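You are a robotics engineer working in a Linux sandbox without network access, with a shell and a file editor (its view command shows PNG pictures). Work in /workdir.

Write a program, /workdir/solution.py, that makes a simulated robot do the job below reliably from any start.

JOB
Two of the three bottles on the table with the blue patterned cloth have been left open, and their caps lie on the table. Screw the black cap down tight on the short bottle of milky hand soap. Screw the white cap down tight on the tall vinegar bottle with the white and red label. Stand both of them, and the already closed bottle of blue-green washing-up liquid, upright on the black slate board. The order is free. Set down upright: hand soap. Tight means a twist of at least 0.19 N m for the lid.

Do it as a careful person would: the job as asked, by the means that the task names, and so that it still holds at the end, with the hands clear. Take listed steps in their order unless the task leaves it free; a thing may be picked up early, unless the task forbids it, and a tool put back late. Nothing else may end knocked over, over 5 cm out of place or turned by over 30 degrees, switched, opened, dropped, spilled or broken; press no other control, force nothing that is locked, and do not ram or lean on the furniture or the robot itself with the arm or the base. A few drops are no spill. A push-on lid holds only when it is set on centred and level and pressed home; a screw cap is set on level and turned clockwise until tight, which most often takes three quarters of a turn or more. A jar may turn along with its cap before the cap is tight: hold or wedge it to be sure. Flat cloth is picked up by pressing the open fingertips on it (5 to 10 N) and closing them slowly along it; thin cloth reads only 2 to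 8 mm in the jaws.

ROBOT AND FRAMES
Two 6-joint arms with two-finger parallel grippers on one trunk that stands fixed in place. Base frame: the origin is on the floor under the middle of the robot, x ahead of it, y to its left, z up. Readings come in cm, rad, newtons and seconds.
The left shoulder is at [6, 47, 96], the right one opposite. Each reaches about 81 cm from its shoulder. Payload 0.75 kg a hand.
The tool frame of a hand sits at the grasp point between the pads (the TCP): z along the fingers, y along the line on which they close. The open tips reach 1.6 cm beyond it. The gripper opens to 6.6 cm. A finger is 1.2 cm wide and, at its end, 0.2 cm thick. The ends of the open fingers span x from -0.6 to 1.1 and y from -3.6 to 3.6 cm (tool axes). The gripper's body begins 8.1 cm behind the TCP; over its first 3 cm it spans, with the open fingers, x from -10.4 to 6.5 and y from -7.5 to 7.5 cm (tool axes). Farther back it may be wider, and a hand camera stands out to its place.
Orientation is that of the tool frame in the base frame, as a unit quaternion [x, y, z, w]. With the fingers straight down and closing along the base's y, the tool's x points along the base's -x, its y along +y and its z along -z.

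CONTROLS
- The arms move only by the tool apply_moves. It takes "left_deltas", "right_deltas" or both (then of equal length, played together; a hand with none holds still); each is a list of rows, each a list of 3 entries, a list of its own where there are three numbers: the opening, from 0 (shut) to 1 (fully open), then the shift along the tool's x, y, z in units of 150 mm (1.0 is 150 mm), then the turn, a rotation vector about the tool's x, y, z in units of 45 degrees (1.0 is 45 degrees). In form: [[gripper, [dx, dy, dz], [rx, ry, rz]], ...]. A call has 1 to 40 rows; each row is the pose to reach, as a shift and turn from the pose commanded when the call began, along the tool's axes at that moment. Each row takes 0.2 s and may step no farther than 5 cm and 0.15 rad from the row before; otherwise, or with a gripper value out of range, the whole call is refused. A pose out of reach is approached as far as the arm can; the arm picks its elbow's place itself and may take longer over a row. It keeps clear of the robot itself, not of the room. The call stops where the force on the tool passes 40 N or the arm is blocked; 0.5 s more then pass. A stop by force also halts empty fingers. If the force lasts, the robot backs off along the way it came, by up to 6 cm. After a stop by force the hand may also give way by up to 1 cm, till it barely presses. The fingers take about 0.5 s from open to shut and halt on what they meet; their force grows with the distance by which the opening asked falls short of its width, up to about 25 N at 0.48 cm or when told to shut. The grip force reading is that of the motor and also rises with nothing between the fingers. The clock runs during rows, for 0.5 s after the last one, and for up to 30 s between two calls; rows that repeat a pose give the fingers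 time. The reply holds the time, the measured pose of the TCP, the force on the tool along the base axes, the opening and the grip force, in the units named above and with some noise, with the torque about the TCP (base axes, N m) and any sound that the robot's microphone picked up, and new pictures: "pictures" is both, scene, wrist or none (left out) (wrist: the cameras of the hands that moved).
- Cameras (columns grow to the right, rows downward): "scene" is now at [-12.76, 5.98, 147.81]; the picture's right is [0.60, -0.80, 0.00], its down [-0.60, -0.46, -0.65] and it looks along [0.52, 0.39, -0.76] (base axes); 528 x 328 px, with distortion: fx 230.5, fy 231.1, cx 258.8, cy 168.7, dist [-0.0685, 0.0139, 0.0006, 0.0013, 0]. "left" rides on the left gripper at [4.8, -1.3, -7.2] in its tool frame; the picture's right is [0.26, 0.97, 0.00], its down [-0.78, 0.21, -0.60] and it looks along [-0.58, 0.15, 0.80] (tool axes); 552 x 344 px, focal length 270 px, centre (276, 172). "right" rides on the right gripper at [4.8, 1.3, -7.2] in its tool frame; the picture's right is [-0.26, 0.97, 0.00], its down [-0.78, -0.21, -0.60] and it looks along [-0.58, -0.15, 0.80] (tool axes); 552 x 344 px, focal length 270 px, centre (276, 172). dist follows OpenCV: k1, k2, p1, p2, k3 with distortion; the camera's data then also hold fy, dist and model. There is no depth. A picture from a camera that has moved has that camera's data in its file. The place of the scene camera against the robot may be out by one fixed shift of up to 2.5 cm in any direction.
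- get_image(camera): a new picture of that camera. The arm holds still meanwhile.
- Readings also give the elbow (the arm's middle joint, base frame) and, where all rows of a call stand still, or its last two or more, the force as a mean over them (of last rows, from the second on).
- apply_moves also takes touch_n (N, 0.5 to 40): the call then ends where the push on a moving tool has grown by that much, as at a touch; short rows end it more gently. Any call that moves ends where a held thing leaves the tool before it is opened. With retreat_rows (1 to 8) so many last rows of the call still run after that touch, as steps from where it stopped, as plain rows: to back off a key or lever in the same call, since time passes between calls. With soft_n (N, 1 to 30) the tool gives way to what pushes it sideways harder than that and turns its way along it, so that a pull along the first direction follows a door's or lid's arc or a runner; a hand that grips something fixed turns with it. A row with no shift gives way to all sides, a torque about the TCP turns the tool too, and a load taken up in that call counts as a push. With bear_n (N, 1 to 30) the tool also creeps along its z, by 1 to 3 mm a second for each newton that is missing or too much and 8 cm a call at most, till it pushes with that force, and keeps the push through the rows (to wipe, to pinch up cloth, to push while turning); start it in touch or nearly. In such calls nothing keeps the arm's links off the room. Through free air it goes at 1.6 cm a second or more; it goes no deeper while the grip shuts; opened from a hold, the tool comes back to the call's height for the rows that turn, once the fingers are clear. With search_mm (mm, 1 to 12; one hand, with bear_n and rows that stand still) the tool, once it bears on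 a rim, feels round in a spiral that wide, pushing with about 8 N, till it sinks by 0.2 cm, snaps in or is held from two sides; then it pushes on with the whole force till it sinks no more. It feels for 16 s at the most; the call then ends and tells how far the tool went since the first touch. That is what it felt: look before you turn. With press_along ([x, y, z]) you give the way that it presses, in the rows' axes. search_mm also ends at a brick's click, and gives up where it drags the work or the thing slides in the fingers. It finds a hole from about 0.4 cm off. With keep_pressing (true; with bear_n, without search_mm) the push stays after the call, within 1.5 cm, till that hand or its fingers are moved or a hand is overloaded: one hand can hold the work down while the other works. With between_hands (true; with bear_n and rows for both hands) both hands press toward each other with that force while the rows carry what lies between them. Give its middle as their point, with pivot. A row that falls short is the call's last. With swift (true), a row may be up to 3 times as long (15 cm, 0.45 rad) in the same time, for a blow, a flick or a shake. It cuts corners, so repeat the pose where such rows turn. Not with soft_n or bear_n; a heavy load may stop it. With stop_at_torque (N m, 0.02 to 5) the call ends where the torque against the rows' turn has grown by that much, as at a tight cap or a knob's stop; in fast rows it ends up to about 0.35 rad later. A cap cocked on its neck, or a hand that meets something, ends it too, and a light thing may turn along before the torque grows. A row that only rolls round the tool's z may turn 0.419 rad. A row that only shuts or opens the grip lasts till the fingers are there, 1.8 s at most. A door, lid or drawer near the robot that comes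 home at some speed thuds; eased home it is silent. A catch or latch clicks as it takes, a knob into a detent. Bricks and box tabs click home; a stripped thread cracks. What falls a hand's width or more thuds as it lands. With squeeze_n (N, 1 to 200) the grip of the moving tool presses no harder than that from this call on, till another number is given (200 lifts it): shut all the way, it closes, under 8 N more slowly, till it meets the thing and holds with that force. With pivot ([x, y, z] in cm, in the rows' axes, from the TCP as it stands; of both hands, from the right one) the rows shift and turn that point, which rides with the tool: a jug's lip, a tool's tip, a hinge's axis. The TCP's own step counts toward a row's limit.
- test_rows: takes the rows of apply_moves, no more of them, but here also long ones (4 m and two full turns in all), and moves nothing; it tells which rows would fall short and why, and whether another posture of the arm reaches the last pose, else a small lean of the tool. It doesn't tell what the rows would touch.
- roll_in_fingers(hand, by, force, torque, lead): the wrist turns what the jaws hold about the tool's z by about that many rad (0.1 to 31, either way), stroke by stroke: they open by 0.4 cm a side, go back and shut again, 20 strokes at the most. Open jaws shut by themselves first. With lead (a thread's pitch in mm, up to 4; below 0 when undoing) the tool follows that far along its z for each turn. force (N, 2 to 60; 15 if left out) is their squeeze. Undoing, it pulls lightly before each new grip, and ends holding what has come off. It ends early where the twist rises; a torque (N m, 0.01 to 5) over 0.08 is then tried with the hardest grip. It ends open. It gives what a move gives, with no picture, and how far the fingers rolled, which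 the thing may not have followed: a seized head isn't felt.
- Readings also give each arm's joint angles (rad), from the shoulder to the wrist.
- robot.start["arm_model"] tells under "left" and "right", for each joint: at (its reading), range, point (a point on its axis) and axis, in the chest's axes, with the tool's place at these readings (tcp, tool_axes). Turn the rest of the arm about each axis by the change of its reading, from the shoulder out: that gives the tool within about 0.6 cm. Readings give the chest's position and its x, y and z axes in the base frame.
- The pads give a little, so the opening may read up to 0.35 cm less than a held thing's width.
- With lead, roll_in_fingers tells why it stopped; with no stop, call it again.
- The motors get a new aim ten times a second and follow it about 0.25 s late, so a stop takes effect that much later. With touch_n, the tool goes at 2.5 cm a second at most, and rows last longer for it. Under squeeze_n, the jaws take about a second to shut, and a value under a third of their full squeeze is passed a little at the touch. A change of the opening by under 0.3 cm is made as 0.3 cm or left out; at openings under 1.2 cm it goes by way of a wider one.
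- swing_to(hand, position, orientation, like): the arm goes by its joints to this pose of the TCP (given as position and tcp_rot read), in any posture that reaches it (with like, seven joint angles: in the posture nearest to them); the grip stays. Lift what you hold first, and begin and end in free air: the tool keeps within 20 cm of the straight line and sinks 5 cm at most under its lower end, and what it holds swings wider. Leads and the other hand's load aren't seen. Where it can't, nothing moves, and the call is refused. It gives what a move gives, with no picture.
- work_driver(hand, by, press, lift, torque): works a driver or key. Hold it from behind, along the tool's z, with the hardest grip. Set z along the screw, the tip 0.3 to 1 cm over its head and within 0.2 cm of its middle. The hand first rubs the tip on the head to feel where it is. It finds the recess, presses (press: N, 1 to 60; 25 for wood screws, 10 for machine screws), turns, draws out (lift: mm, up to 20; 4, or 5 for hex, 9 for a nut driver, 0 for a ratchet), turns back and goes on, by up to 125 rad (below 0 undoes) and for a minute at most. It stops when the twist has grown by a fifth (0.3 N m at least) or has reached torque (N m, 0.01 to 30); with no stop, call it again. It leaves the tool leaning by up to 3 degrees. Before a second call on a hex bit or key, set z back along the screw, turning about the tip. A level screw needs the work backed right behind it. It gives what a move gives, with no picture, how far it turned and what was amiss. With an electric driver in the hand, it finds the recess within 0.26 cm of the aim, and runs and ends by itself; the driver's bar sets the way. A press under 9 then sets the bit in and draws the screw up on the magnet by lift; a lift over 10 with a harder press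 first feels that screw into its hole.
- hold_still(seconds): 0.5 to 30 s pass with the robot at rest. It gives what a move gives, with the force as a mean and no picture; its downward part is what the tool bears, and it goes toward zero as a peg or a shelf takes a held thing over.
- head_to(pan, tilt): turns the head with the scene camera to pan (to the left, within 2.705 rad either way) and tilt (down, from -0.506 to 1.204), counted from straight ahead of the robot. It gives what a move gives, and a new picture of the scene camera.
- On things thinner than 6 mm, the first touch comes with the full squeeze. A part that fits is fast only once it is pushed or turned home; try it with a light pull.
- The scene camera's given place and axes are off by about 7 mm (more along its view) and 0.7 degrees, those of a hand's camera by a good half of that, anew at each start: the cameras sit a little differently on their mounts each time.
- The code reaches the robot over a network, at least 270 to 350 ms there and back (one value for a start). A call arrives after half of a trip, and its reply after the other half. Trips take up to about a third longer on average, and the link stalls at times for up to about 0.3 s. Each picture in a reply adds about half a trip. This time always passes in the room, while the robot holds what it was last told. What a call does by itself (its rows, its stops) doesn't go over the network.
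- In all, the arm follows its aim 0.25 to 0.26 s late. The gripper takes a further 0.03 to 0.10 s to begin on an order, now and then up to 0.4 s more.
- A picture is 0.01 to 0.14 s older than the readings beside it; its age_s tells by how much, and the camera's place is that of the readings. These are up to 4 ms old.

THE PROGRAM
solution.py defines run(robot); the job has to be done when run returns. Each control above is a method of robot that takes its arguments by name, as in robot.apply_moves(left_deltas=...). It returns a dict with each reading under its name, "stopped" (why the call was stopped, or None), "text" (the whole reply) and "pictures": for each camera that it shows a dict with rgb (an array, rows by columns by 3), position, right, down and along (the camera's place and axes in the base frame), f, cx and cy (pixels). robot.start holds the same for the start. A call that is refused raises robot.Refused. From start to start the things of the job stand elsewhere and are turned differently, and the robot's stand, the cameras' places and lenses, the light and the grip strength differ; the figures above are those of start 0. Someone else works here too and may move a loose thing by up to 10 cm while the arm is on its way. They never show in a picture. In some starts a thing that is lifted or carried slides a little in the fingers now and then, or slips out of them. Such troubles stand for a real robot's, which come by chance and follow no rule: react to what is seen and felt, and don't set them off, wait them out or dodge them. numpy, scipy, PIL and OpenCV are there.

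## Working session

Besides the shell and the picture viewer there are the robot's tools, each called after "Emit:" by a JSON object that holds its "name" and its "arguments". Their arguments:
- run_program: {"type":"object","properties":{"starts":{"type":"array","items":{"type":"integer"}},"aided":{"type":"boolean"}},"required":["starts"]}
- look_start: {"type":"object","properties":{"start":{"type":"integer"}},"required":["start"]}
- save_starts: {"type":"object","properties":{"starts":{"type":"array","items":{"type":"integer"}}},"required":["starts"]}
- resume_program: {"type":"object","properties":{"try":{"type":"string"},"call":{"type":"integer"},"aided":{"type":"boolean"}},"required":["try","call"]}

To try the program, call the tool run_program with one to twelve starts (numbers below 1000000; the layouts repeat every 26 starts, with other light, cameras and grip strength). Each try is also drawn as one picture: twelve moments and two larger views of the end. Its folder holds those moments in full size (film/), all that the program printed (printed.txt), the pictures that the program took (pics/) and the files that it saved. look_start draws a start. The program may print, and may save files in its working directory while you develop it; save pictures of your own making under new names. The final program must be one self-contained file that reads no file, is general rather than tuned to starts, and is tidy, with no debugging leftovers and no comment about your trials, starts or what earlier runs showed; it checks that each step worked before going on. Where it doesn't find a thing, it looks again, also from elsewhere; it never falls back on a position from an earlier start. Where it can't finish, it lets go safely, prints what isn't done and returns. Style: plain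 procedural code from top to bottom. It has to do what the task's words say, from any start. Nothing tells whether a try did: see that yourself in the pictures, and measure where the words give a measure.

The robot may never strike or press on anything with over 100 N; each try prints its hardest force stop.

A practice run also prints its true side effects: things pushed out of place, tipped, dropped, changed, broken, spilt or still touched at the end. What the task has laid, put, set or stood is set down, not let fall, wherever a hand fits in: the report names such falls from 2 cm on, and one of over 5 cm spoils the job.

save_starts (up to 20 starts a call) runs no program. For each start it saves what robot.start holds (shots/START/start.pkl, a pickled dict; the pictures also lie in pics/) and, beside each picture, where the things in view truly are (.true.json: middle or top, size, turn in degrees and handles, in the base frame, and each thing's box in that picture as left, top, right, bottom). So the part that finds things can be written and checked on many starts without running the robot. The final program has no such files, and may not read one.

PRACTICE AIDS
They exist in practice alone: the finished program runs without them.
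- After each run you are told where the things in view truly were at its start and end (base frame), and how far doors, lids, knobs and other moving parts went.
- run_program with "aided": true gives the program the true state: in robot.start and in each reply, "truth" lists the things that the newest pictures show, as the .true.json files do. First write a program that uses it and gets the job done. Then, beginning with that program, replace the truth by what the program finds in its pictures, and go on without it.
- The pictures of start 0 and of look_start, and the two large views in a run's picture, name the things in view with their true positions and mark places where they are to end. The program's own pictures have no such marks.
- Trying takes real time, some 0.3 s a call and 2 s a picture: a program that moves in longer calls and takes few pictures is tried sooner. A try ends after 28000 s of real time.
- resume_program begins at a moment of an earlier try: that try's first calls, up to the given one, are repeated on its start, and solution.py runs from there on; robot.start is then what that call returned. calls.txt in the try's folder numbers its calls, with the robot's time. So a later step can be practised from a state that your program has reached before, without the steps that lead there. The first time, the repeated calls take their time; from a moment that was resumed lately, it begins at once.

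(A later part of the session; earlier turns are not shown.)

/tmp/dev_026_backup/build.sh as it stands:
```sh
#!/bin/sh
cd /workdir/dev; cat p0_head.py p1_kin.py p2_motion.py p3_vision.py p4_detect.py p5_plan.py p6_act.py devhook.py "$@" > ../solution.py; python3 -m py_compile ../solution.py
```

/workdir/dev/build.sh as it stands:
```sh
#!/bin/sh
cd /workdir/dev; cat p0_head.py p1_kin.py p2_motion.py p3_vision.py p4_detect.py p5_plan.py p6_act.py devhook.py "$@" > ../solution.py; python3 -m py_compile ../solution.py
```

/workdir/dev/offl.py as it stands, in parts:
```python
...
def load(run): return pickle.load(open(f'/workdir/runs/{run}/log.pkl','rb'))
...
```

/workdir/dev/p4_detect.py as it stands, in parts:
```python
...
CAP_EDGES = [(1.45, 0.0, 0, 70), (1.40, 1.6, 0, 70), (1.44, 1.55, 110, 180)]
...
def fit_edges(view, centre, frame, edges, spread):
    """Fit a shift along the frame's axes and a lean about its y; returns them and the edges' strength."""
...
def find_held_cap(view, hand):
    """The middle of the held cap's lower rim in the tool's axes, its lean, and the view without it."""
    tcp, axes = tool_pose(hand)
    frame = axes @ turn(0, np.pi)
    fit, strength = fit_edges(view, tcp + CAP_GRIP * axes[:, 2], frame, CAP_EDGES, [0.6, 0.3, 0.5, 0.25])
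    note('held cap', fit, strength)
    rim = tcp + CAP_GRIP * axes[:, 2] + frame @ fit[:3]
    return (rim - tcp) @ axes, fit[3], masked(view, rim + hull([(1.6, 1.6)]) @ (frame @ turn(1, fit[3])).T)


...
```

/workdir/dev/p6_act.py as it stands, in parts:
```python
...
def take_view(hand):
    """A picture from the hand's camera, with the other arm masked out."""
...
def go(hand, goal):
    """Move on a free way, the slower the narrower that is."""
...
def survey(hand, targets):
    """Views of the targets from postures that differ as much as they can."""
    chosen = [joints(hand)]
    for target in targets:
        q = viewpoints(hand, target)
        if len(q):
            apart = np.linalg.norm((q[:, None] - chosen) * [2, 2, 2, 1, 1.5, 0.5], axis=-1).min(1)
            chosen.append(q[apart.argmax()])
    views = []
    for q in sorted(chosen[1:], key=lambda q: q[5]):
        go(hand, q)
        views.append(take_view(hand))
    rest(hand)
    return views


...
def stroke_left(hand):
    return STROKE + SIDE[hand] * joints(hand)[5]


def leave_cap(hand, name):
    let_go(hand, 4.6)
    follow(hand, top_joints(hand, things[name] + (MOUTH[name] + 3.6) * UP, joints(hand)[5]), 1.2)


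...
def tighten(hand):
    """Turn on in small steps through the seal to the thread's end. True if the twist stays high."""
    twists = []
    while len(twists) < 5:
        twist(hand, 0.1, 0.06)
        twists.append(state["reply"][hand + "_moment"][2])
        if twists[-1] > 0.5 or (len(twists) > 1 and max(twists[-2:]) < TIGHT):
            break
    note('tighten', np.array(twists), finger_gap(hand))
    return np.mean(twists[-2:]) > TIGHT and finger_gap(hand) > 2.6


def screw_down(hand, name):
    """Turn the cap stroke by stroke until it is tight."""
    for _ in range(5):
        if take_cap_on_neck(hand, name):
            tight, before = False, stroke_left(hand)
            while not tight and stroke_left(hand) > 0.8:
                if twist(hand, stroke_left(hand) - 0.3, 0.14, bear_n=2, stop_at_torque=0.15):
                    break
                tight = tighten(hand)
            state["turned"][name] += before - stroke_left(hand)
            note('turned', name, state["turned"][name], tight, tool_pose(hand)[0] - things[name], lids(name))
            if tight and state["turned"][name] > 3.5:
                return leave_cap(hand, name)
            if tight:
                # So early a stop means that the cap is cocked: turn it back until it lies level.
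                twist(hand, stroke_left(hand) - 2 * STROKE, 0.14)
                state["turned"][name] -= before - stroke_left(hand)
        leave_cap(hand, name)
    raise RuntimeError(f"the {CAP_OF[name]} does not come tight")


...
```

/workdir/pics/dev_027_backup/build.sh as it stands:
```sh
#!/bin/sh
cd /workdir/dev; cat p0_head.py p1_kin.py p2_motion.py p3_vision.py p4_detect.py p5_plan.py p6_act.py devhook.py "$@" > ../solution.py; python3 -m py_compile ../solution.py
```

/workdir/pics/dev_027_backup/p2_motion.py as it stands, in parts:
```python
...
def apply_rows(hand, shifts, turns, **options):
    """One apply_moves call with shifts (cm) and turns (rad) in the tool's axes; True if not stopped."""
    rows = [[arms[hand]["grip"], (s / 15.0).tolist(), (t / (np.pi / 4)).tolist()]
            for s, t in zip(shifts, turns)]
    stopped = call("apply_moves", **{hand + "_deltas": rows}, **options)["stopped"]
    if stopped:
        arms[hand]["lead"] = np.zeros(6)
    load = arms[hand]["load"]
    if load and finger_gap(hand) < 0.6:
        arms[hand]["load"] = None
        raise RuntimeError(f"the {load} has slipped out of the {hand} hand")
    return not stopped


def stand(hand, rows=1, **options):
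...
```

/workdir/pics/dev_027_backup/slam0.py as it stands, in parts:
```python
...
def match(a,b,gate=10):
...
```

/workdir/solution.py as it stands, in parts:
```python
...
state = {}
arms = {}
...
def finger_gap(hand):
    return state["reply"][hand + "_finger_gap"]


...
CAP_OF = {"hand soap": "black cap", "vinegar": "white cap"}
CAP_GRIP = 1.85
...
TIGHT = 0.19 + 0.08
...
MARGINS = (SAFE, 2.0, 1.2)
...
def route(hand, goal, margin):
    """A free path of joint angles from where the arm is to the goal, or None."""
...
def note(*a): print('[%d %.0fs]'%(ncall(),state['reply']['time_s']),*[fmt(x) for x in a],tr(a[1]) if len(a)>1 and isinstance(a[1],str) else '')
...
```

```bash
cd /workdir; for s in 032_start46 027_start20 028_start33 028_start36; do echo == $s; grep -n "move vinegar" -A14 runs/$s/printed.txt | tail -17 | cut -c1-150; grep "found vinegar" runs/$s/printed.txt | tail -1;  grep "slate" runs/$s/printed.txt | head -1; done
```

```text
== 032_start46
83-[159 456s] confirm vinegar [0.02 0.29 0.  ] 0.85 1 [0.03 0.3  0.  ] 0.88 
--
99:[190 521s] move vinegar right 0.30 [ 33.13 -12.9    0.  ] [54.13 -6.9   0.  ] 24.64 
100-[192 532s] confirm vinegar [-0.1   0.42  0.  ] 0.54 2 [-0.07  0.43  0.  ] 0.54 
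101-[194 535s] confirm vinegar [-0.07  0.47  0.  ] 0.64 2 [-0.07  0.48  0.  ] 0.67 
102-[196 540s] gripped vinegar 2.08 [-0.03  0.01 22.48] 
103-[198 544s] carry vinegar 2.08 [-0.15  0.01 -0.02] 
104-[199 547s] carry vinegar 2.08 [0.09 0.19 0.03] 
105-[201 550s]   descended [-0.01  0.02  0.11] 
106-[202 553s] down vinegar [ 0.03  0.12 -0.3 ] 2.08 
107-[205 558s] confirm vinegar [0.22 0.54 0.  ] 0.51 2 [-1.46  0.42  0.  ] 0.56 
108-== checkpoint 205 step
109-[237 673s] slate [ 67. -10.] 3.00 0.54 
110-[237 673s]    before [0.52] 
111-[237 673s] found hand soap [ 61.22 -11.91  76.87] 0.45 1.39 
112-[237 673s] found vinegar [54.18 -6.08 76.87] 0.58 0.08 
113-[237 673s] found washing-up liquid [ 69.6  -10.11  76.87] 0.24 2.59 
[237 673s] found vinegar [54.18 -6.08 76.87] 0.58 0.08 
[34 114s] slate [ 67.5 -10. ] 0.00 0.82 
== 027_start20
82-[157 432s] confirm vinegar [-0.11 -0.12 -0.  ] 0.98 1 [-0.11 -0.12 -0.  ] 0.98 
--
98:[186 493s] move vinegar right 0.30 [ 33.22 -13.07  -0.35] [ 54.22 -13.07  -0.35] 27.37 
99-[188 502s] confirm vinegar [-0.64  0.14 -0.  ] 0.72 2 [-0.64  0.14 -0.  ] 0.72 
100-[190 506s] confirm vinegar [-0.57  0.23  0.  ] 0.76 2 [-0.57  0.23  0.  ] 0.76 
101-[192 510s] gripped vinegar 1.99 [ 0.07  0.09 22.74] 
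102-[195 515s] carry vinegar 1.99 [-0.19  0.22 -0.09] 
103-[196 518s] carry vinegar 1.98 [0.01 0.16 0.03] 
104-[198 521s]   descended [ 0.06 -0.12 -0.03] 
105-[199 523s] down vinegar [ 0.1 -0.2  0.3] 1.98 
106-[202 529s] confirm vinegar [-0.46  0.24  0.  ] 0.58 2 [-0.46  0.24  0.  ] 0.58 
107-== checkpoint 202 step
108-[234 633s] slate [54.5 -5.5] -3.00 0.25 
109-[234 633s]    before [0.22] 
110-[234 633s] found hand soap [ 61.57 -10.12  76.8 ] 0.54 3.18 
111-[234 633s] found vinegar [ 53.77 -13.1   76.8 ] 0.58 0.27 
112-[234 633s] found washing-up liquid [69.91 -9.37 76.8 ] 0.32 2.07 
[234 633s] found vinegar [ 53.77 -13.1   76.8 ] 0.58 0.27 
[34 91s] slate [ 67.5 -10. ] 0.00 0.78 
== 028_start33
69-[145 440s] confirm vinegar [-0.13 -0.25  0.  ] 0.78 1 [-0.12 -0.24  0.  ] 0.77 
--
93:[185 525s] move vinegar right 0.30 [24.54 -9.27  1.4 ] [48.54  2.73  1.4 ] 46.81 
94-[187 534s] confirm vinegar [0.23 0.45 0.  ] 0.75 2 [ 0.2  -0.08  0.  ] 0.79 
95-[189 537s] confirm vinegar [0.1  0.17 0.  ] 0.93 2 [0.11 0.24 0.  ] 0.92 
96-[191 542s] gripped vinegar 2.32 [-0.05  0.03 22.81] 
97-[193 546s] carry vinegar 2.32 [-0.03  0.08 -0.03] 
98-[194 549s] carry vinegar 2.32 [-0.04  0.1  -0.17] 
99-[195 551s] carry vinegar 2.32 [-0.02  0.14 -0.03] 
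100-[197 554s]   descended [ 0.14 -0.1  -0.02] 
101-[198 556s] down vinegar [ 0.15 -0.04  0.03] 2.32 
102-[201 563s] confirm vinegar [0.32 0.03 0.  ] 0.72 2 [0.32 0.01 0.  ] 0.70 
103-== checkpoint 201 step
104-[234 688s] slate [61. -2.] -9.00 0.60 
105-[234 688s]    before [0.6] 
106-[234 688s] found hand soap [52.55 -2.1  76.9 ] 0.55 1.88 
107-[234 688s] found vinegar [49.18  3.41 76.9 ] 0.58 0.50 
[234 688s] found vinegar [49.18  3.41 76.9 ] 0.58 0.50 
[35 119s] slate [61. -2.] -9.00 0.69 
== 028_start36
50-[110 342s] gripped hand soap 2.04 [ 0.07 -0.15 14.35] 
--
111:[221 589s] move vinegar left 0.30 [23.35 -8.24 -1.75] [51.85 11.26 -1.57] 27.00 
112-[223 598s] confirm vinegar [ 0.17 -0.53  0.  ] 0.89 2 [ 0.16 -0.56  0.  ] 0.91 
113-[225 601s] confirm vinegar [ 0.07 -0.38  0.  ] 0.84 2 [ 0.07 -0.38  0.  ] 0.84 
114-[227 605s] gripped vinegar 2.24 [ 0.13  0.01 22.64] 
115-[230 611s] carry vinegar 2.24 [ 0.01 -0.07  0.85] 
116-[231 614s] carry vinegar 2.24 [-0.12  0.18 -0.2 ] 
117-[232 616s] carry vinegar 2.24 [-0.09  0.04 -0.01] 
118-[234 619s]   descended [ 0.11 -0.05  0.1 ] 
119-[235 621s] down vinegar [ 0.15 -0.22 -0.1 ] 2.24 
120-[238 626s] confirm vinegar [-0.15 -0.23  0.  ] 0.90 2 [-0.13 -0.21  0.  ] 0.90 
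121-== checkpoint 238 step
122-[270 723s] slate [65.   9.5] -1.50 0.53 
123-[270 723s]    before [0.53] 
124-[270 723s] found hand soap [58.71  7.49 76.85] 0.39 1.29 
125-[270 723s] found vinegar [51.77 10.52 76.85] 0.60 0.77 
[270 723s] found vinegar [51.77 10.52 76.85] 0.60 0.77 
[31 87s] slate [65.   9.5] 0.00 0.70 
```

Emit:
{"name": "resume_program", "arguments": {"try": "032_start50", "call": 187, "aided": true}}

```text
start 50: the program ran to its end; ended at 489 s after 0 calls; force stops 0; side effects: none; picture: runs/033_start50/film.png
truly, at the start (base frame, cm): washing-up liquid bottle middle [30.6, 6.4, 84.8], turned -15.0 degrees; slate board middle [59.0, 5.0, 75.8], turned 0.0 degrees; hand soap bottle middle [37.0, 19.0, 82.8], turned 0.0 degrees; vinegar cleaner bottle middle [28.6, -6.1, 88.3], turned 81.0 degrees; lid middle [30.6, 6.4, 94.2], turned -15.0 degrees; lid middle [27.0, 22.0, 75.7], turned 0.0 degrees; lid middle [27.0, -12.0, 75.7], turned 0.0 degrees
truly, at the end (base frame, cm): washing-up liquid bottle middle [67.0, 6.4, 86.6], turned 5.0 degrees; slate board middle [59.0, 5.0, 75.8], turned 0.0 degrees; hand soap bottle middle [56.9, 5.4, 84.6], turned 25.0 degrees; vinegar cleaner bottle middle [36.1, -14.4, 88.3], turned 73.0 degrees; lid middle [36.1, -14.4, 101.2], turned 145.0 degrees; lid middle [56.9, 5.4, 92.0], turned -148.0 degrees; lid middle [67.0, 6.4, 96.0], turned 5.0 degrees
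Traceback (most recent call last):
  File "solution.py", line 1547, in run
    try: main(robot)
         ~~~~^^^^^^^
  File "solution.py", line 1544, in main
    def main(robot): _run(robot)
                     ~~~~^^^^^^^
  File "solution.py", line 1469, in run
    set_up_arm(hand, robot.start)
    ~~~~~~~~~~^^^^^^^^^^^^^^^^^^^
  File "solution.py", line 87, in set_up_arm
    place, axes = given_pose(start["pictures"][hand])
                             ~~~~~~~~~~~~~~~~~^^^^^^
KeyError: 'left'
real 0 [(0, 0), (0, 0)]
```

```bash
cd /workdir; cat > dev/t_moved.py <<'E'
import glob,re,json,os,numpy as np,sys
np.set_printoptions(precision=1,suppress=True,linewidth=200)
for r in sorted(glob.glob('runs/0[23][278]_*')):
    if os.path.basename(r)[:3] not in('027','028','032'): continue
    s=int(r.split('start')[1]); s0=s if os.path.exists(f'shots/{s}') else s-26
    T=json.load(open(f'shots/{s0}/pics/000_scene.true.json'))['things']
    P=np.array([t['centre'][:2] for t in T])
    txt=open(r+'/printed.txt').read().split('== checkpoint')[0]
    out=[]
    for m in re.finditer(r'\] (found [a-z\- ]+|slate) \[([^\]]+)\]',txt):
        p=np.array(m.group(2).split(),float)[:2]; out.append(np.linalg.norm(P-p,axis=1).min())
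    print(r,s0,np.array(out))
E
python3 dev/t_moved.py
```

```text
runs/027_start12 12 [0.7 0.2 0.2 0.2 0.3 0.1]
runs/027_start13 13 [1.1 0.4 0.7 0.6 0.1 0.7]
runs/027_start14 14 [0.3 0.6 0.4 0.5 9.7 0.2]
runs/027_start15 15 [ 0.4  0.3  0.1  0.3  0.5 43.5]
runs/027_start16 16 [0.5 0.5 0.4 0.5 0.6 0.3]
runs/027_start17 17 [0.5 0.2 0.2 0.2 0.1 0.2]
runs/027_start18 18 [1.1 0.7 0.5 0.6 0.9 0.4]
runs/027_start19 19 [0.  0.3 0.5 0.3 0.4 0.3]
runs/027_start20 20 [ 0.6  0.6  0.5  0.5 11.   0.6]
runs/027_start21 21 [1.2 0.5 0.4 0.3 0.4 7.7]
runs/027_start22 22 [0.5 0.3 0.2 0.2 0.1 6.9]
runs/027_start23 23 [0.7 0.4 0.4 0.4 0.5 0.2]
runs/028_start26 26 [ 0.8  0.2  0.2  0.2 15.4  0.3]
runs/028_start27 27 [0.5 0.5 0.4 0.5 0.4 0.5]
runs/028_start28 28 [0.5 0.3 0.4 0.4 0.2 0.3]
runs/028_start29 29 [1.3 0.6 0.6 0.4 0.4 0.7]
runs/028_start30 30 [0.5 0.6 0.7 0.7 0.7 0.7]
runs/028_start31 31 [0.8 0.5 0.4 0.4 0.4 0.6]
runs/028_start32 32 [ 1.4  0.7  0.6  0.6 10.8  0.6]
runs/028_start33 33 [0.9 0.4 0.2 0.2 0.3 0.3]
runs/028_start34 34 [0.9 0.2 0.2 0.2 5.6 0.2]
runs/028_start35 35 [1.  0.6 0.4 0.5 0.5 0.4]
runs/028_start36 36 [ 0.4  0.5  0.4  0.5 10.7  0.4]
runs/028_start37 37 [1.1 0.7 0.5 0.5 0.4 0.7]
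runs/032_start38 38 [0.5 0.1 0.1 0.1 0.1 0.3]
runs/032_start39 39 [1.1 0.4 0.6 0.5 0.2 0.6]
runs/032_start40 14 [0.6 0.6 0.3 0.5 0.2 9.7]
runs/032_start41 15 [0.9 0.3 0.2 0.2 0.1 0.4]
runs/032_start42 16 [1.  0.6 0.5 0.5 0.6 0.3]
runs/032_start43 17 [0.5 0.2 0.1 0.2 0.2 0.3]
runs/032_start44 18 [1.1 0.8 0.5 0.5 0.5 0.9]
runs/032_start45 19 [0.  0.4 0.5 0.3 0.3 0.4]
runs/032_start46 20 [ 0.6  0.6  0.5  0.5 11.   0.6]
runs/032_start47 21 [1.7 0.5 0.4 0.3 0.3 7.6]
runs/032_start50 24 [1.  0.6 0.5 0.5 0.6 0.4]
runs/032_start51 25 [ 1.1  0.9  0.9  0.9  0.9 16.7]
```

```bash
cd /workdir; grep -n "Trouble" -B6 -A8 runs/032_start40/printed.txt | cut -c1-160; cat dev/offl.py; python3 - <<'E'
import pickle
V,S,A=pickle.load(open('/workdir/runs/032_start40/views.pkl','rb'))
for v in V[-32:]: print(v['call'],v['camera'],v['by'],v['q'].round(2),v['pose'][0].round(1))
E
```

```text
118-[217 550s] carry vinegar 2.08 [ 0.09 -0.01 -0.24] 
119-[218 552s] carry vinegar 2.08 [-0.11  0.22 -0.31] 
120-[220 555s]   descended [ 0.05 -0.1   0.19] 
121-[221 558s] down vinegar [ 0.1 -0.  -0. ] 2.08 
122-[224 564s] confirm vinegar [-0.17 -0.2   0.  ] 0.53 2 [-0.19 -0.2  -0.  ] 0.54 
123-== checkpoint 224 step
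124:Trouble: the right arm has no free way.
125-[246 634s] trouble  
126-[281 749s] slate [ 66.5 -17. ] 4.50 0.56 
127-[281 749s]    before [0.54] 
128-[281 749s] found hand soap [ 63.37 -17.62  76.88] 0.50 3.17 
129-[281 749s] found vinegar [ 55.49 -20.3   76.88] 0.52 2.07 
130-[281 749s] found washing-up liquid [ 73.68 -18.15  76.88] 0.32 1.49 
131-Done.
132-real 1587 [(216, 1352), (65, 150)]
import sys,pickle,time,os,json,glob
PARTS=['p0_head','p1_kin','p2_motion','p3_vision','p4_detect','p5_plan','p6_act']
src=''.join(open(f'/workdir/dev/{p}.py').read() for p in PARTS if os.path.exists(f'/workdir/dev/{p}.py'))
exec(compile(src,'parts','exec'))
np.set_printoptions(precision=2,suppress=True,linewidth=200)
def load(run): return pickle.load(open(f'/workdir/runs/{run}/log.pkl','rb'))
def begin(L):
    state.clear(); things.clear(); state.update(reply=L[0][1],table=TABLE)
    for h in HANDS: set_up_arm(h,L[0][1])
def views_of(L,cams=HANDS):
    V=[]
    for n,(c,r,a) in enumerate(L):
        if 'left_position' in r: state['reply']=r
        if n==0: continue
        for cam in r.get('pictures',{}):
            if cam in cams: V.append(new_view(r,cam)); V[-1]['call']=n; V[-1]['truth']=r.get('truth'); V[-1]['gap']=state['reply'].get(cam+'_finger_gap')
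    return V
def note(*a): print(*a)
def loadv(run):
    V,st,ar=pickle.load(open(f'/workdir/runs/{run}/views.pkl','rb')); state.clear(); state.update(st); arms.update(ar)
    if len(arms['left']['calibration'])==16:
        p=f'/workdir/pics/cal_{run}.pkl'
        if not os.path.exists(p):
            W,pairs,_,_=pickle.load(open(f'/workdir/pics/pairs_{run}.pkl','rb')); S=[k for k,v in enumerate(W) if v['first']]
            adjust([W[k] for k in S],{k:p for k,p in pairs.items() if k[0] in S}); pickle.dump((arms,state['table']),open(p,'wb'))
        a,state['table']=pickle.load(open(p,'rb')); arms.update(a)
        for v in V: v['pose']=forward(v['camera'],v['q']+arms[v['camera']]['calibration'][:6])[:2]
    for v in V:
        v['t'],v['R']=camera_pose(v,arms[v['camera']]['calibration']); v['log']=None
    return V
def gam(v,g=0.75): return (255*(v['rgb'][:,:,::-1]/255.)**g).astype(np.uint8)
def sheet(ims,cols,sc=1.0):
    ims=[cv2.resize(i,None,fx=sc,fy=sc,interpolation=cv2.INTER_AREA if sc<1 else cv2.INTER_CUBIC) for i in ims]
    while len(ims)%cols: ims.append(ims[0]*0)
    cv2.imwrite('/workdir/pics/t.png',np.vstack([np.hstack(ims[i:i+cols]) for i in range(0,len(ims),cols)]))
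KEY={'washing-up liquid':'wash','hand soap':'hand','vinegar':'vine'}
HALF={'washing-up liquid':9.9,'hand soap':7.9,'vinegar':13.4}
def truths(run):
    "true feet by call number, carried forward"
    L=load(run); now={}; out={}
    for n,(c,r,a) in enumerate(L):
        T=r.get('truth')
        if T:
            for t in T:
                for k,p in KEY.items():
                    if t['name'].startswith(p): now[k]=np.array(t['centre'])-HALF[k]*UP
                if t['name'].startswith('slate'): now['slate']=np.array(t['centre'])
            for t in T:
                if t['name']=='lid' and t['centre'][2]<77:
                    c=np.array(t['centre'])-0.8*UP
                    ks=[k for k in('black cap','white cap') if k in now and np.linalg.norm(now[k]-c)<1]
                    if not ks: ks=['black cap' if c[1]>now.get('slate',[0,0])[1]+5 and 'black cap' not in now else 'white cap']
                    now[ks[0]]=c
        out[n]=dict(now)
    return out
def gauge(V,T):
    v=[v for v in V if v['things']][0]; t=T[v['call']]; G=[w for w in V if not w['things']][-14:]
    state['slate']=v['slate']; state['capped']={'washing-up liquid'}
    return np.mean([best_foot(LOOKS[k],G,grid(v['things'][k],(1.2,1.2),0.3))[0]-t[k] for k in ('black cap','white cap','hand soap') if k in t],0)
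def target_of(v):
    tcp,ax=v['pose']; return min(v['things'],key=lambda k:np.linalg.norm(np.cross(v['things'][k][:2].tolist()+[tcp[2]]-tcp,np.r_[ax[:2,2],0]))+0.3*np.linalg.norm((v['things'][k]-tcp)[:2]))
157 left reach_in/confirm [0.94 0.57 1.58 1.68 0.74 1.23] [28.1 -9.8 93.1]
159 left reach_in/confirm [0.99 0.66 1.47 1.71 0.7  1.24] [ 27.5 -13.   91.8]
163 right cap_bottle/set_cap_on [ 0.99 -0.04  1.59  0.02  1.59 -2.8 ] [ 25.4 -18.  107.1]
174 right cap_bottle/set_cap_on [ 0.98 -0.02  1.59  0.02  1.58 -2.8 ] [ 25.8 -17.7 106.5]
185 right cap_bottle/set_cap_on [ 0.98 -0.02  1.58  0.01  1.59 -2.79] [ 26.  -17.8 106.6]
194 right screw_down/take_cap_on_neck [ 0.97  0.03  1.59  0.02  1.54 -2.76] [ 26.8 -17.  104.5]
210 right reach_in/confirm [ 1.73  0.15  2.03 -1.12  1.66 -0.91] [ 19.5 -15.7 101.9]
212 right reach_in/confirm [ 1.65  0.15  2.1  -1.17  1.56 -0.86] [ 22.5 -16.3 100.1]
224 right move_bottle/confirm [ 0.94  0.23  1.84 -1.5   1.04 -1.15] [ 48.  -18.7 103.9]
227 left look_around/survey [ 0.36  0.31  1.22  0.62  1.12 -2.74] [ 53.5  17.3 109.3]
229 left look_around/survey [ 1.94 -1.06  2.5  -0.68  1.27 -2.63] [ 11.8  27.3 108. ]
231 left look_around/survey [ 1.09  0.29  1.24 -0.47  0.89 -2.54] [ 38.   -2.7 112.3]
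233 left look_around/survey [ 1.61  0.33  1.18 -0.36  1.29  1.76] [  9.7  -7.  107.7]
235 left look_around/survey [ 1.5  -0.5   2.25 -0.37  0.78  2.22] [ 12.6  13.6 105.6]
237 left look_around/survey [0.51 0.43 1.14 0.95 0.99 2.56] [ 50.5   4.8 110.4]
239 left look_around/survey [0.66 0.25 1.18 0.34 0.79 2.7 ] [ 49.2   5.8 117.6]
242 right look_around/survey [ 0.46  0.13  1.38  0.52  1.39 -2.64] [ 41.9 -18.8 110.1]
244 right look_around/survey [ 1.35 -0.84  2.18 -0.91  1.22 -1.8 ] [ 25.3 -30.6 117.9]
246 right look_around/survey [ 2.53 -0.5   2.57 -0.73  1.69 -1.49] [  7.3 -31.1  99.3]
255 left look_around/survey [ 1.18  0.21  1.21 -0.53  1.04 -2.63] [ 33.5  -1.8 116.9]
257 left look_around/survey [ 2.05 -1.18  2.59 -0.84  1.44 -1.46] [ 14.7  30.3 107.2]
259 left look_around/survey [ 0.55  0.25  1.16  0.35  1.4  -0.18] [ 44.9  14.4 110.8]
261 left look_around/survey [ 1.41 -0.54  2.27 -0.32  0.67  2.8 ] [ 14.6  13.6 107. ]
263 left look_around/survey [0.73 0.31 1.24 0.53 0.78 2.9 ] [ 45.1   0.6 111.7]
265 left look_around/survey [ 1.54  0.24  1.52 -0.51  0.85  2.92] [ 13.4  -7.6 104.1]
268 right look_around/survey [ 0.75 -0.22  1.86 -0.24  0.79 -2.71] [ 39.5 -20.8 109.6]
270 right look_around/survey [ 1.59 -0.31  2.46 -1.19  0.53 -2.63] [ 15.  -12.6  97.4]
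272 right look_around/survey [ 1.39  0.25  1.34 -0.99  1.53 -2.18] [ 30.9  -6.9 112.5]
274 right look_around/survey [ 2.45 -0.78  2.8  -1.04  1.49 -1.05] [ 11.7 -28.8  99.1]
276 right look_around/survey [ 1.04 -1.27  2.66 -0.21  1.22  0.79] [ 16.1 -38.1  99.3]
278 right look_around/survey [-0.05  0.34  1.17  0.8   1.23  1.96] [ 59.8 -36.3 111.1]
280 right look_around/survey [ 1.56 -0.37  1.62 -0.78  1.59  2.88] [ 20.8 -19.9 122.4]
```

```bash
cd /workdir; cat runs/02[78]_*/printed.txt runs/032_*/printed.txt | grep "stopped:" | sed 's/.*hand): //' | cut -c1-70 | sort | uniq -c; cat runs/02[78]_*/printed.txt runs/032_*/printed.txt | grep -i "sound\|heard\|microphone" | cut -c1-100 | head; echo; grep -h "tighten" runs/028_*/printed.txt runs/032_*/printed.txt | sed 's/.*tighten//' | paste - - - | column -t -s$'\t'; grep -h "turned" runs/028_*/printed.txt runs/032_*/printed.txt | awk '{for(i=1;i<=NF;i++) if($i=="True"||$i=="False") printf "%s/%s ",$(i-1),$i}'
```

```text
      1 the held thing left the tool; the commanded pose is now the measured o
     71 the torque grew by the amount asked; the commanded pose is now the mea

4.79/True 4.82/True 4.78/True 4.89/True 4.77/True 4.78/True 4.82/True 4.93/True 4.95/True 4.95/True 4.74/True 4.77/True 4.73/True 4.96/True 5.02/True 4.73/True 4.79/True 4.79/True 4.84/True 4.82/True 4.81/True 4.73/True 4.82/True 5.07/True 4.80/True 4.85/True 4.78/True 4.73/True 4.73/True 4.71/True 4.76/True 4.80/True 4.75/True 4.83/True 4.79/True 4.81/True 4.78/True 5.04/True 4.79/True 4.79/True 4.73/True 4.98/True 4.80/True 4.87/True 4.99/True 5.29/True 4.74/True 4.92/True bash: column: command not found
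```

```bash
cd /workdir; grep -h "tighten" runs/028_*/printed.txt runs/032_*/printed.txt | sed 's/.*tighten//' | paste - - - 
cd dev; python3 - <<'E'
import re
def sub(f,a,b):
    s=open(f).read(); assert s.count(a)==1,(f,a,s.count(a)); open(f,'w').write(s.replace(a,b))
sub('p2_motion.py','''    if load and finger_gap(hand) < 0.6:
        arms[hand]["load"] = None
        raise RuntimeError(f"the {load} has slipped out of the {hand} hand")
''','''    if load and finger_gap(hand) < 0.6:
        arms[hand]["load"] = None
        raise RuntimeError(f"the {load} has slipped out of the {hand} hand")
    if load and stopped and "left the tool" in stopped:
        raise RuntimeError(f"the {load} has slipped in the {hand} hand")
''')
sub('p6_act.py','''        go(hand, q)
        views.append(take_view(hand))
''','''        if route(hand, q, MARGINS[-1]) is not None:
            go(hand, q)
            views.append(take_view(hand))
''')
sub('p6_act.py','''    """Turn on in small steps through the seal to the thread's end. True if the twist stays high."""''',
'''    """Turn on in small steps through the seal to the thread's end; returns the twist that lasts."""''')
sub('p6_act.py','''    return np.mean(twists[-2:]) > TIGHT and finger_gap(hand) > 2.6
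''','''    return np.mean(twists[-2:]) if finger_gap(hand) > 2.6 else 0.0
''')
sub('p6_act.py','''            tight, before = False, stroke_left(hand)
            while not tight and stroke_left(hand) > 0.8:
''','''            torque, before = 0.0, stroke_left(hand)
            while torque < TIGHT and stroke_left(hand) > 0.8:
''')
sub('p6_act.py','''                tight = tighten(hand)
''','''                torque = tighten(hand)
''')
sub('p6_act.py','''state["turned"][name], tight, tool_pose''','''state["turned"][name], torque, tool_pose''')
sub('p6_act.py','''            if tight and state["turned"][name] > 3.5:
                return leave_cap(hand, name)
            if tight:
''','''            if torque >= TIGHT and state["turned"][name] > 3.5:
                print(f"The {CAP_OF[name]} is tight: the twist reads {torque:.2f} N m "
                      f"after {state['turned'][name] / (2 * np.pi):.2f} turns.")
                return leave_cap(hand, name)
            if torque >= TIGHT:
''')
E
cat > final.py <<'E'
"""Build the tidy solution.py from the parts."""
import ast,re,py_compile
src=''.join(open(f'/workdir/dev/{p}.py').read() for p in ['p0_head','p1_kin','p2_motion','p3_vision','p4_detect','p5_plan','p6_act'])
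src=''.join(l for l in src.splitlines(True) if not re.match(r'\s*(note|checkpoint)\(',l))
tree=ast.parse(src)
open('/workdir/solution.py','w').write(src); py_compile.compile('/workdir/solution.py',doraise=True)
loads={n.id for n in ast.walk(tree) if isinstance(n,ast.Name) and isinstance(n.ctx,ast.Load)}
import builtins
top={n.name for n in tree.body if isinstance(n,ast.FunctionDef)}|{t.id for n in tree.body if isinstance(n,ast.Assign) for x in n.targets for t in ast.walk(x) if isinstance(t,ast.Name)}
print('unused top',top-loads)
stores={n.id for n in ast.walk(tree) if isinstance(n,ast.Name) and isinstance(n.ctx,ast.Store)}|{n.arg for n in ast.walk(tree) if isinstance(n,ast.arg)}|{n.name for n in ast.walk(tree) if isinstance(n,(ast.FunctionDef,ast.ExceptHandler))}|{(a.asname or a.name) for n in ast.walk(tree) if isinstance(n,(ast.Import,ast.ImportFrom)) for a in n.names}
print('undefined',loads-stores-set(dir(builtins)))
for f in tree.body:
    if isinstance(f,ast.FunctionDef):
        st={n.id for n in ast.walk(f) if isinstance(n,ast.Name) and isinstance(n.ctx,ast.Store)}|{a.arg for a in f.args.args}
        ld={n.id for n in ast.walk(f) if isinstance(n,ast.Name) and isinstance(n.ctx,ast.Load)}
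        if st-ld-{'_'}: print('unused in',f.name,st-ld-{'_'})
print(len(src.splitlines()),'lines; longest',max(map(len,src.splitlines())))
E
python3 final.py
```

```text
 [0.35 0.44 0.93] 2.84 	 [0.32 0.33 0.55] 2.77 	 [0.4  0.44 0.52] 2.85 
 [0.33 0.37 0.37 0.53] 2.79 	 [0.34 0.36 0.76] 2.82 	 [0.31 0.33 0.6 ] 2.82 
 [0.44 0.45 0.57] 2.81 	 [0.3  0.32 0.38 0.54] 2.81 	 [0.32 0.36 0.45 0.42 0.5 ] 2.83 
 [0.28 0.34 0.37 0.37 0.47] 2.80 	 [0.34 0.37 0.61] 2.84 	 [0.31 0.69] 2.79 
 [0.36 0.41 0.64] 2.81 	 [0.29 0.38 0.48 0.54] 2.81 	 [0.43 0.44 0.33 0.42 0.48] 2.81 
 [0.32 0.6 ] 2.83 	 [0.39 0.39 0.79] 2.83 	 [0.34 0.35 0.69] 2.81 
 [0.34 0.37 0.49 0.75] 2.81 	 [0.33 0.38 0.66] 2.83 	 [0.39 0.42 0.57] 2.83 
 [0.35 0.55] 2.80 	 [0.41 0.37 0.53] 2.80 	 [0.31 0.44 0.73] 2.80 
 [0.39 0.49 0.47 0.73] 2.85 	 [0.22 0.36 0.38 0.56] 2.81 	 [0.37 0.44 0.68] 2.77 
 [0.3  0.76] 2.81 	 [0.34 0.55] 2.78 	 [0.37 0.51] 2.82 
 [0.34 0.35 0.55] 2.81 	 [0.33 0.33 0.62] 2.79 	 [0.36 0.42 0.54] 2.84 
 [0.37 0.48 0.6 ] 2.80 	 [0.37 0.39 0.51] 2.81 	 [0.28 0.45 0.65] 2.81 
 [0.38 0.41 0.64] 2.80 	 [0.34 0.5  0.36 0.48 0.56] 2.81 	 [0.34 0.4  0.69] 2.81 
 [0.3  0.34 0.62] 2.81 	 [0.37 0.43 0.55] 2.84 	 [0.27 0.27 0.35 0.44 0.5 ] 2.81 
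 [0.41 0.42 0.71] 2.86 	 [0.37 0.34 0.54] 2.81 	 [0.35 0.44 0.32 0.33 0.38] 2.76 
 [0.25 0.35 0.37 0.44 0.21] 2.79 	 [0.37 0.66] 2.84 	 [0.35 0.38 0.4  0.52] 2.78 
unused top {'run'}
undefined set()
unused in find_held_cap {'strength'}
1466 lines; longest 113
```

```bash
cd /workdir/dev; python3 - <<'E'
def sub(f,a,b):
    s=open(f).read(); assert s.count(a)==1,(f,a,s.count(a)); open(f,'w').write(s.replace(a,b))
sub('p4_detect.py','''    fit, strength = fit_edges(view, tcp + CAP_GRIP * axes[:, 2], frame, CAP_EDGES, [0.6, 0.3, 0.5, 0.25])
    note('held cap', fit, strength)
''','''    fit = fit_edges(view, tcp + CAP_GRIP * axes[:, 2], frame, CAP_EDGES, [0.6, 0.3, 0.5, 0.25])[0]
    note('held cap', fit)
''')
E
./build.sh; ls -la ../solution.py
```

```text
-rw-r--r-- 1 agent agent 69309 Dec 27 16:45 ../solution.py
```

Emit:
{"name": "run_program", "arguments": {"starts": [731204,90417,455863,12998,608351,277740,843126,5309,366582,999113,190275,524469]}}

```text
start 731204: the program ran to its end; ended at 661 s after 242 calls; force stops 0; side effects: none; picture: runs/034_start731204/film.png
truly, at the start (base frame, cm): washing-up liquid bottle middle [33.1, -16.2, 84.8], turned -87.0 degrees; slate board middle [63.4, -12.4, 75.8], turned 1.0 degrees; hand soap bottle middle [42.0, 4.0, 82.8], turned 0.0 degrees; vinegar cleaner bottle middle [42.0, -24.0, 88.3], turned 0.0 degrees; lid middle [33.1, -16.2, 94.2], turned -87.0 degrees; lid middle [32.0, 7.0, 75.7], turned 0.0 degrees; lid middle [32.0, -27.0, 75.7], turned 0.0 degrees
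truly, at the end (base frame, cm): washing-up liquid bottle middle [70.8, -13.4, 86.6], turned -99.0 degrees; slate board middle [63.4, -12.4, 75.8], turned 1.0 degrees; hand soap bottle middle [61.6, -10.7, 84.6], turned -41.0 degrees; vinegar cleaner bottle middle [51.6, -11.5, 90.1], turned -7.0 degrees; lid middle [51.6, -11.5, 103.0], turned -105.0 degrees
 [-0.13  0.01  0.  ] 0.65 
[138 394s] confirm vinegar [-0.07 -0.02  0.  ] 0.60 2 [-0.07 -0.02  0.  ] 0.60 
[140 399s] gripped vinegar 2.12 [ 0.04  0.02 22.46] 
[142 404s] carry vinegar 2.12 [ 0.07 -0.27  0.44] 
[144 407s]   descended [-0.02  0.22  0.06] 
[145 410s] down vinegar [ 0.15  0.23 -0.33] 2.12 
[148 415s] confirm vinegar [-0.1   0.23  0.  ] 0.66 2 [-0.11  0.22  0.  ] 0.64 
== checkpoint 148 step
[149 422s] work cost vinegar 0.52 None 
[149 422s] cap vinegar right 
[151 427s] confirm white cap [-0.04 -0.09 -0.  ] 1.00 1 [-0.04 -0.09 -0.  ] 1.00 
[156 435s]   descended [0.04 0.09 0.13] 
[157 436s] gripped white cap 2.86 [0.1  0.06 1.94] 
[161 453s] confirm vinegar [0.07 0.18 0.  ] 0.84 1 [0.07 0.18 0.  ] 0.84 
[163 456s] confirm vinegar [ 0.16 -0.46  0.  ] 0.64 1 [ 0.17 -0.42  0.  ] 0.63 
[165 460s] gripped vinegar 4.72 [ 0.16  0.12 14.11] 
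== checkpoint 165 held
[167 462s] held cap [ 0.18 -0.05  0.03 -0.02] 
[167 462s] top vinegar [ 0.27 -0.01 -0.03 -0.  ] 0.60 
[171 469s]   descended [-0.12  0.04 -0.09] 
[172 472s] set vinegar [ 0.29 -0.01 -0.06]  
[173 475s] set vinegar [0.78 0.09 0.78]  
[176 479s] top vinegar [ 0.34  0.05  0.33 -0.  ] 0.52 
[176 479s] cap on neck vinegar  
[180 485s]   descended [ 0.03 -0.05  0.07] 
[181 487s] regripped vinegar 2.86 
   [182] stopped: stopped in row 34 (right hand): the torque grew by the amount asked; the commanded pose is now the measured one
[187 501s] tighten [0.21 0.35 0.44 0.35 0.5 ] 2.81 
[187 501s] turned vinegar 5.04 0.42 [-0.32  0.1  27.23]  
The white cap is tight: the twist reads 0.42 N m after 0.80 turns.
== checkpoint 191 step
[193 517s] move vinegar right 0.30 [ 33.76 -12.61  -0.35] [ 51.76 -11.11  -0.35] 6.85 
[195 527s] confirm vinegar [ 0.22 -0.18  0.  ] 0.62 2 [ 0.37 -0.17  0.  ] 0.61 
[197 530s] confirm vinegar [ 0.53 -0.13  0.  ] 0.56 2 [ 0.54 -0.13  0.  ] 0.54 
[199 534s] gripped vinegar 2.05 [-0.06  0.07 22.95] 
[202 540s] carry vinegar 2.05 [-0.01 -0.03  0.31] 
[203 543s] carry vinegar 2.05 [-0.03  0.1  -0.11] 
[205 545s]   descended [0.08 0.08 0.13] 
[206 548s] down vinegar [0.15 0.14 0.14] 2.05 
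[209 553s] confirm vinegar [-0.11  0.14  0.  ] 0.60 2 [-0.1  0.1  0. ] 0.60 
== checkpoint 209 step
[242 661s] slate [ 63.5 -11. ] 0.00 0.60 
[242 661s]    before [0.6] 
[242 661s] found hand soap [61.44 -9.93 76.75] 0.56 2.23 
[242 661s] found vinegar [ 51.55 -10.91  76.75] 0.51 2.05 
[242 661s] found washing-up liquid [ 70.77 -12.58  76.75] 0.37 1.12 
Done.
real 1496 [(188, 1256), (54, 131)]

start 90417: the program ran to its end; ended at 617 s after 232 calls; force stops 0; side effects: none; picture: runs/034_start90417/film.png
truly, at the start (base frame, cm): washing-up liquid bottle middle [29.2, 10.3, 84.8], turned -163.0 degrees; slate board middle [62.8, 6.6, 75.8], turned 1.0 degrees; hand soap bottle middle [37.0, 24.0, 82.8], turned 0.0 degrees; vinegar cleaner bottle middle [30.0, -13.1, 88.3], turned 72.0 degrees; lid middle [29.2, 10.3, 94.2], turned -163.0 degrees; lid middle [27.0, 27.0, 75.7], turned 0.0 degrees; lid middle [27.0, -7.0, 75.7], turned 0.0 degrees
truly, at the end (base frame, cm): washing-up liquid bottle middle [68.5, 6.8, 86.6], turned -144.0 degrees; slate board middle [62.8, 6.6, 75.8], turned 1.0 degrees; hand soap bottle middle [60.1, 7.3, 84.6], turned 21.0 degrees; vinegar cleaner bottle middle [51.8, 5.6, 90.1], turned 102.0 degrees
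9  0.  ] 0.77 2 [-0.12  0.08  0.  ] 0.74 
[130 354s] confirm vinegar [-0.09  0.08  0.  ] 0.78 2 [-0.09  0.08  0.  ] 0.78 
[132 358s] gripped vinegar 2.06 [ 0.12 -0.05 22.77] 
[135 363s] carry vinegar 2.06 [-0.04  0.12  0.09] 
[137 366s]   descended [ 0.07 -0.06 -0.02] 
[138 368s] down vinegar [ 0.17  0.04 -0.03] 2.06 
[141 373s] confirm vinegar [-0.32  0.09  0.  ] 0.42 2 [ 4.03 -1.43  0.  ] 0.39 
== checkpoint 141 step
[142 380s] work cost vinegar 4.50 None 
[142 380s] cap vinegar right 
[144 386s] confirm white cap [-0.21 -0.11 -0.  ] 1.00 1 [-0.21 -0.11 -0.  ] 1.00 
[149 394s]   descended [ 0.07  0.03 -0.09] 
[150 395s] gripped white cap 2.80 [0.05 0.02 1.72] 
[154 412s] confirm vinegar [-0.14 -0.42  0.  ] 0.71 1 [-0.14 -0.44  0.  ] 0.70 
[156 415s] confirm vinegar [-0.03 -1.15  0.  ] 0.57 1 [-0.04 -1.08  0.  ] 0.56 
[158 419s] gripped vinegar 4.79 [-0.01  0.26 14.22] 
== checkpoint 158 held
[160 422s] held cap [0.12 0.04 0.14 0.01] 
[160 422s] top vinegar [ 0.16 -0.27  0.02  0.  ] 0.57 
[164 428s]   descended [-0.04 -0.02 -0.01] 
[165 431s] set vinegar [0.33 0.12 0.52]  
[166 434s] set vinegar [0.77 0.15 0.66]  
[169 438s] top vinegar [ 0.4  -0.18  0.41 -0.  ] 0.52 
[169 438s] cap on neck vinegar  
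[173 444s]   descended [-0.04  0.   -0.17] 
[174 445s] regripped vinegar 2.80 
   [175] stopped: stopped in row 36 (right hand): the torque grew by the amount asked; the commanded pose is now the measured one
[178 458s] tighten [0.32 0.29 0.62] 2.80 
[178 458s] turned vinegar 5.05 0.45 [-0.37  0.1  27.02]  
The white cap is tight: the twist reads 0.45 N m after 0.80 turns.
== checkpoint 182 step
[184 474s] move vinegar left 0.30 [ 36.67 -15.01  -0.7 ] [51.67  5.99 -0.17] 14.68 
[186 486s] confirm vinegar [0.21 0.03 0.  ] 0.53 2 [0.22 0.03 0.  ] 0.54 
[188 488s] confirm vinegar [ 0.42 -0.06  0.  ] 0.52 2 [ 0.44 -0.07  0.  ] 0.54 
[190 493s] gripped vinegar 1.93 [ 0.09 -0.12 22.74] 
[193 499s] carry vinegar 1.93 [-0.02 -0.16  0.8 ] 
[194 502s] carry vinegar 1.93 [-0.16  0.18  0.58] 
[196 505s]   descended [ 0.14 -0.04  0.25] 
[197 507s] down vinegar [ 0.17 -0.23 -0.01] 1.93 
[200 513s] confirm vinegar [-0.18  0.11  0.  ] 0.54 2 [-0.15  0.1  -0.  ] 0.55 
== checkpoint 200 step
[232 617s] slate [62.5  7.5] 1.50 0.53 
[232 617s]    before [0.51] 
[232 617s] found hand soap [59.75  7.6  76.79] 0.47 3.20 
[232 617s] found vinegar [51.63  6.   76.79] 0.52 2.50 
[232 617s] found washing-up liquid [68.18  7.14 76.79] 0.38 2.34 
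Done.
real 1311 [(179, 1067), (53, 118)]

start 455863: the program ran to its end; ended at 621 s after 224 calls; force stops 0; side effects: none; picture: runs/034_start455863/film.png
truly, at the start (base frame, cm): washing-up liquid bottle middle [30.9, -5.0, 84.8], turned 122.0 degrees; slate board middle [62.3, -5.2, 75.8], turned -179.0 degrees; hand soap bottle middle [42.0, 14.0, 82.8], turned 0.0 degrees; vinegar cleaner bottle middle [40.3, -6.9, 88.3], turned -78.0 degrees; lid middle [30.9, -5.0, 94.2], turned 122.0 degrees; lid middle [32.0, 17.0, 75.7], turned 0.0 degrees; lid middle [32.0, -17.0, 75.7], turned 0.0 degrees
truly, at the end (base frame, cm): washing-up liquid bottle middle [67.1, -4.8, 86.6], turned 103.0 degrees; slate board middle [62.3, -5.2, 75.8], turned -179.0 degrees; hand soap bottle middle [58.6, -2.8, 84.6], turned 9.0 degrees; vinegar cleaner bottle middle [51.0, -5.7, 90.1], turned -85.0 degrees
s] confirm vinegar [-0.04  0.15  0.  ] 0.94 2 [-0.03  0.13  0.  ] 0.95 
[123 370s] gripped vinegar 2.10 [ 0.07 -0.13 22.77] 
[126 376s] carry vinegar 2.10 [ 0.18 -0.18  0.66] 
[127 377s] carry vinegar 2.10 [-0.05 -0.    0.02] 
[129 380s]   descended [-0.07 -0.03  0.25] 
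[130 383s] down vinegar [-0.07 -0.07 -0.03] 2.10 
[133 389s] confirm vinegar [-0.14 -0.03  0.  ] 0.68 2 [-0.14 -0.03  0.  ] 0.68 
== checkpoint 133 step
[134 394s] work cost vinegar 0.66 None 
[134 394s] cap vinegar right 
[136 399s] confirm white cap [0.06 0.12 0.  ] 1.00 1 [0.06 0.12 0.  ] 1.00 
[141 407s]   descended [-0.05  0.07 -0.05] 
[142 408s] gripped white cap 2.79 [-0.06  0.08  1.75] 
[147 428s] confirm vinegar [-0.21 -0.22 -0.  ] 0.95 1 [-0.23 -0.24 -0.  ] 0.94 
[149 431s] confirm vinegar [-0.23 -0.14  0.  ] 0.87 1 [-0.25 -0.12  0.  ] 0.86 
[151 435s] gripped vinegar 4.86 [ 0.22  0.19 14.09] 
== checkpoint 151 held
[153 438s] held cap [ 0.05 -0.1   0.2  -0.02] 
[153 438s] top vinegar [-0.05 -0.27  0.16 -0.  ] 0.56 
[157 444s]   descended [-0.02 -0.09  0.11] 
[158 447s] set vinegar [0.31 0.07 0.68]  
[161 451s] top vinegar [ 0.24  0.03  0.4  -0.  ] 0.51 
[161 451s] cap on neck vinegar  
[165 457s]   descended [-0.04  0.04  0.23] 
[166 458s] regripped vinegar 2.85 
   [167] stopped: stopped in row 34 (right hand): the torque grew by the amount asked; the commanded pose is now the measured one
[170 470s] tighten [0.36 0.3  0.58] 2.85 
[170 470s] turned vinegar 4.84 0.44 [-0.37  0.17 27.39]  
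The white cap is tight: the twist reads 0.44 N m after 0.77 turns.
== checkpoint 174 step
[176 485s] move vinegar right 0.30 [25.04 -8.49  0.35] [50.54 -5.49  0.35] 11.77 
[178 496s] confirm vinegar [-0.5  -0.07 -0.  ] 0.70 2 [-0.47 -0.05 -0.  ] 0.70 
[180 499s] confirm vinegar [-0.85 -0.26  0.  ] 0.76 2 [-0.78 -0.21 -0.  ] 0.77 
[182 503s] gripped vinegar 2.07 [-0.04  0.13 22.81] 
[184 508s] carry vinegar 2.07 [-0.14 -0.15 -0.19] 
[185 510s] carry vinegar 2.07 [ 0.03  0.2  -0.1 ] 
[186 512s] carry vinegar 2.07 [-0.03  0.06  0.02] 
[188 515s]   descended [0.11 0.04 0.08] 
[189 517s] down vinegar [0.11 0.07 0.03] 2.07 
[192 523s] confirm vinegar [0.02 0.04 0.  ] 0.56 2 [0.02 0.04 0.  ] 0.56 
== checkpoint 192 step
[224 621s] slate [62. -4.] 0.00 0.52 
[224 621s]    before [0.52] 
[224 621s] found hand soap [58.13 -2.43 76.98] 0.43 1.73 
[224 621s] found vinegar [50.48 -5.63 76.98] 0.47 2.37 
[224 621s] found washing-up liquid [66.58 -4.63 76.98] 0.29 2.07 
Done.
real 1096 [(173, 904), (51, 100)]

start 12998: the program ran to its end; ended at 666 s after 242 calls; force stops 0; side effects: none; picture: runs/034_start12998/film.png
truly, at the start (base frame, cm): washing-up liquid bottle middle [30.6, 6.4, 84.8], turned -15.0 degrees; slate board middle [59.0, 5.0, 75.8], turned 0.0 degrees; hand soap bottle middle [37.0, 19.0, 82.8], turned 0.0 degrees; vinegar cleaner bottle middle [28.6, -6.1, 88.3], turned 81.0 degrees; lid middle [30.6, 6.4, 94.2], turned -15.0 degrees; lid middle [27.0, 22.0, 75.7], turned 0.0 degrees; lid middle [27.0, -12.0, 75.7], turned 0.0 degrees
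truly, at the end (base frame, cm): washing-up liquid bottle middle [66.6, 6.5, 86.6], turned 5.0 degrees; slate board middle [59.0, 5.0, 75.8], turned 0.0 degrees; hand soap bottle middle [56.8, 5.7, 84.6], turned 18.0 degrees; vinegar cleaner bottle middle [46.7, 5.2, 90.1], turned 74.0 degrees
26 -0.07 -0.  ] 0.79 
[135 386s] confirm vinegar [-0.26 -0.1  -0.  ] 0.70 2 [-0.25 -0.07 -0.  ] 0.69 
[138 392s] gripped vinegar 2.11 [ 0.03 -0.16 22.66] 
[141 398s] carry vinegar 2.11 [-0.03  0.19  0.33] 
[142 399s] carry vinegar 2.11 [ 0.05 -0.02  0.02] 
[144 402s]   descended [ 0.04 -0.04  0.09] 
[145 405s] down vinegar [ 0.12  0.08 -0.15] 2.11 
[148 411s] confirm vinegar [-0.54  0.14  0.  ] 0.40 2 [ 4.21 -0.25  0.  ] 0.42 
== checkpoint 148 step
[149 418s] work cost vinegar 7.87 None 
[149 418s] cap vinegar right 
[151 426s] confirm white cap [-0.04 -0.21 -0.  ] 1.00 1 [-0.04 -0.2  -0.  ] 1.00 
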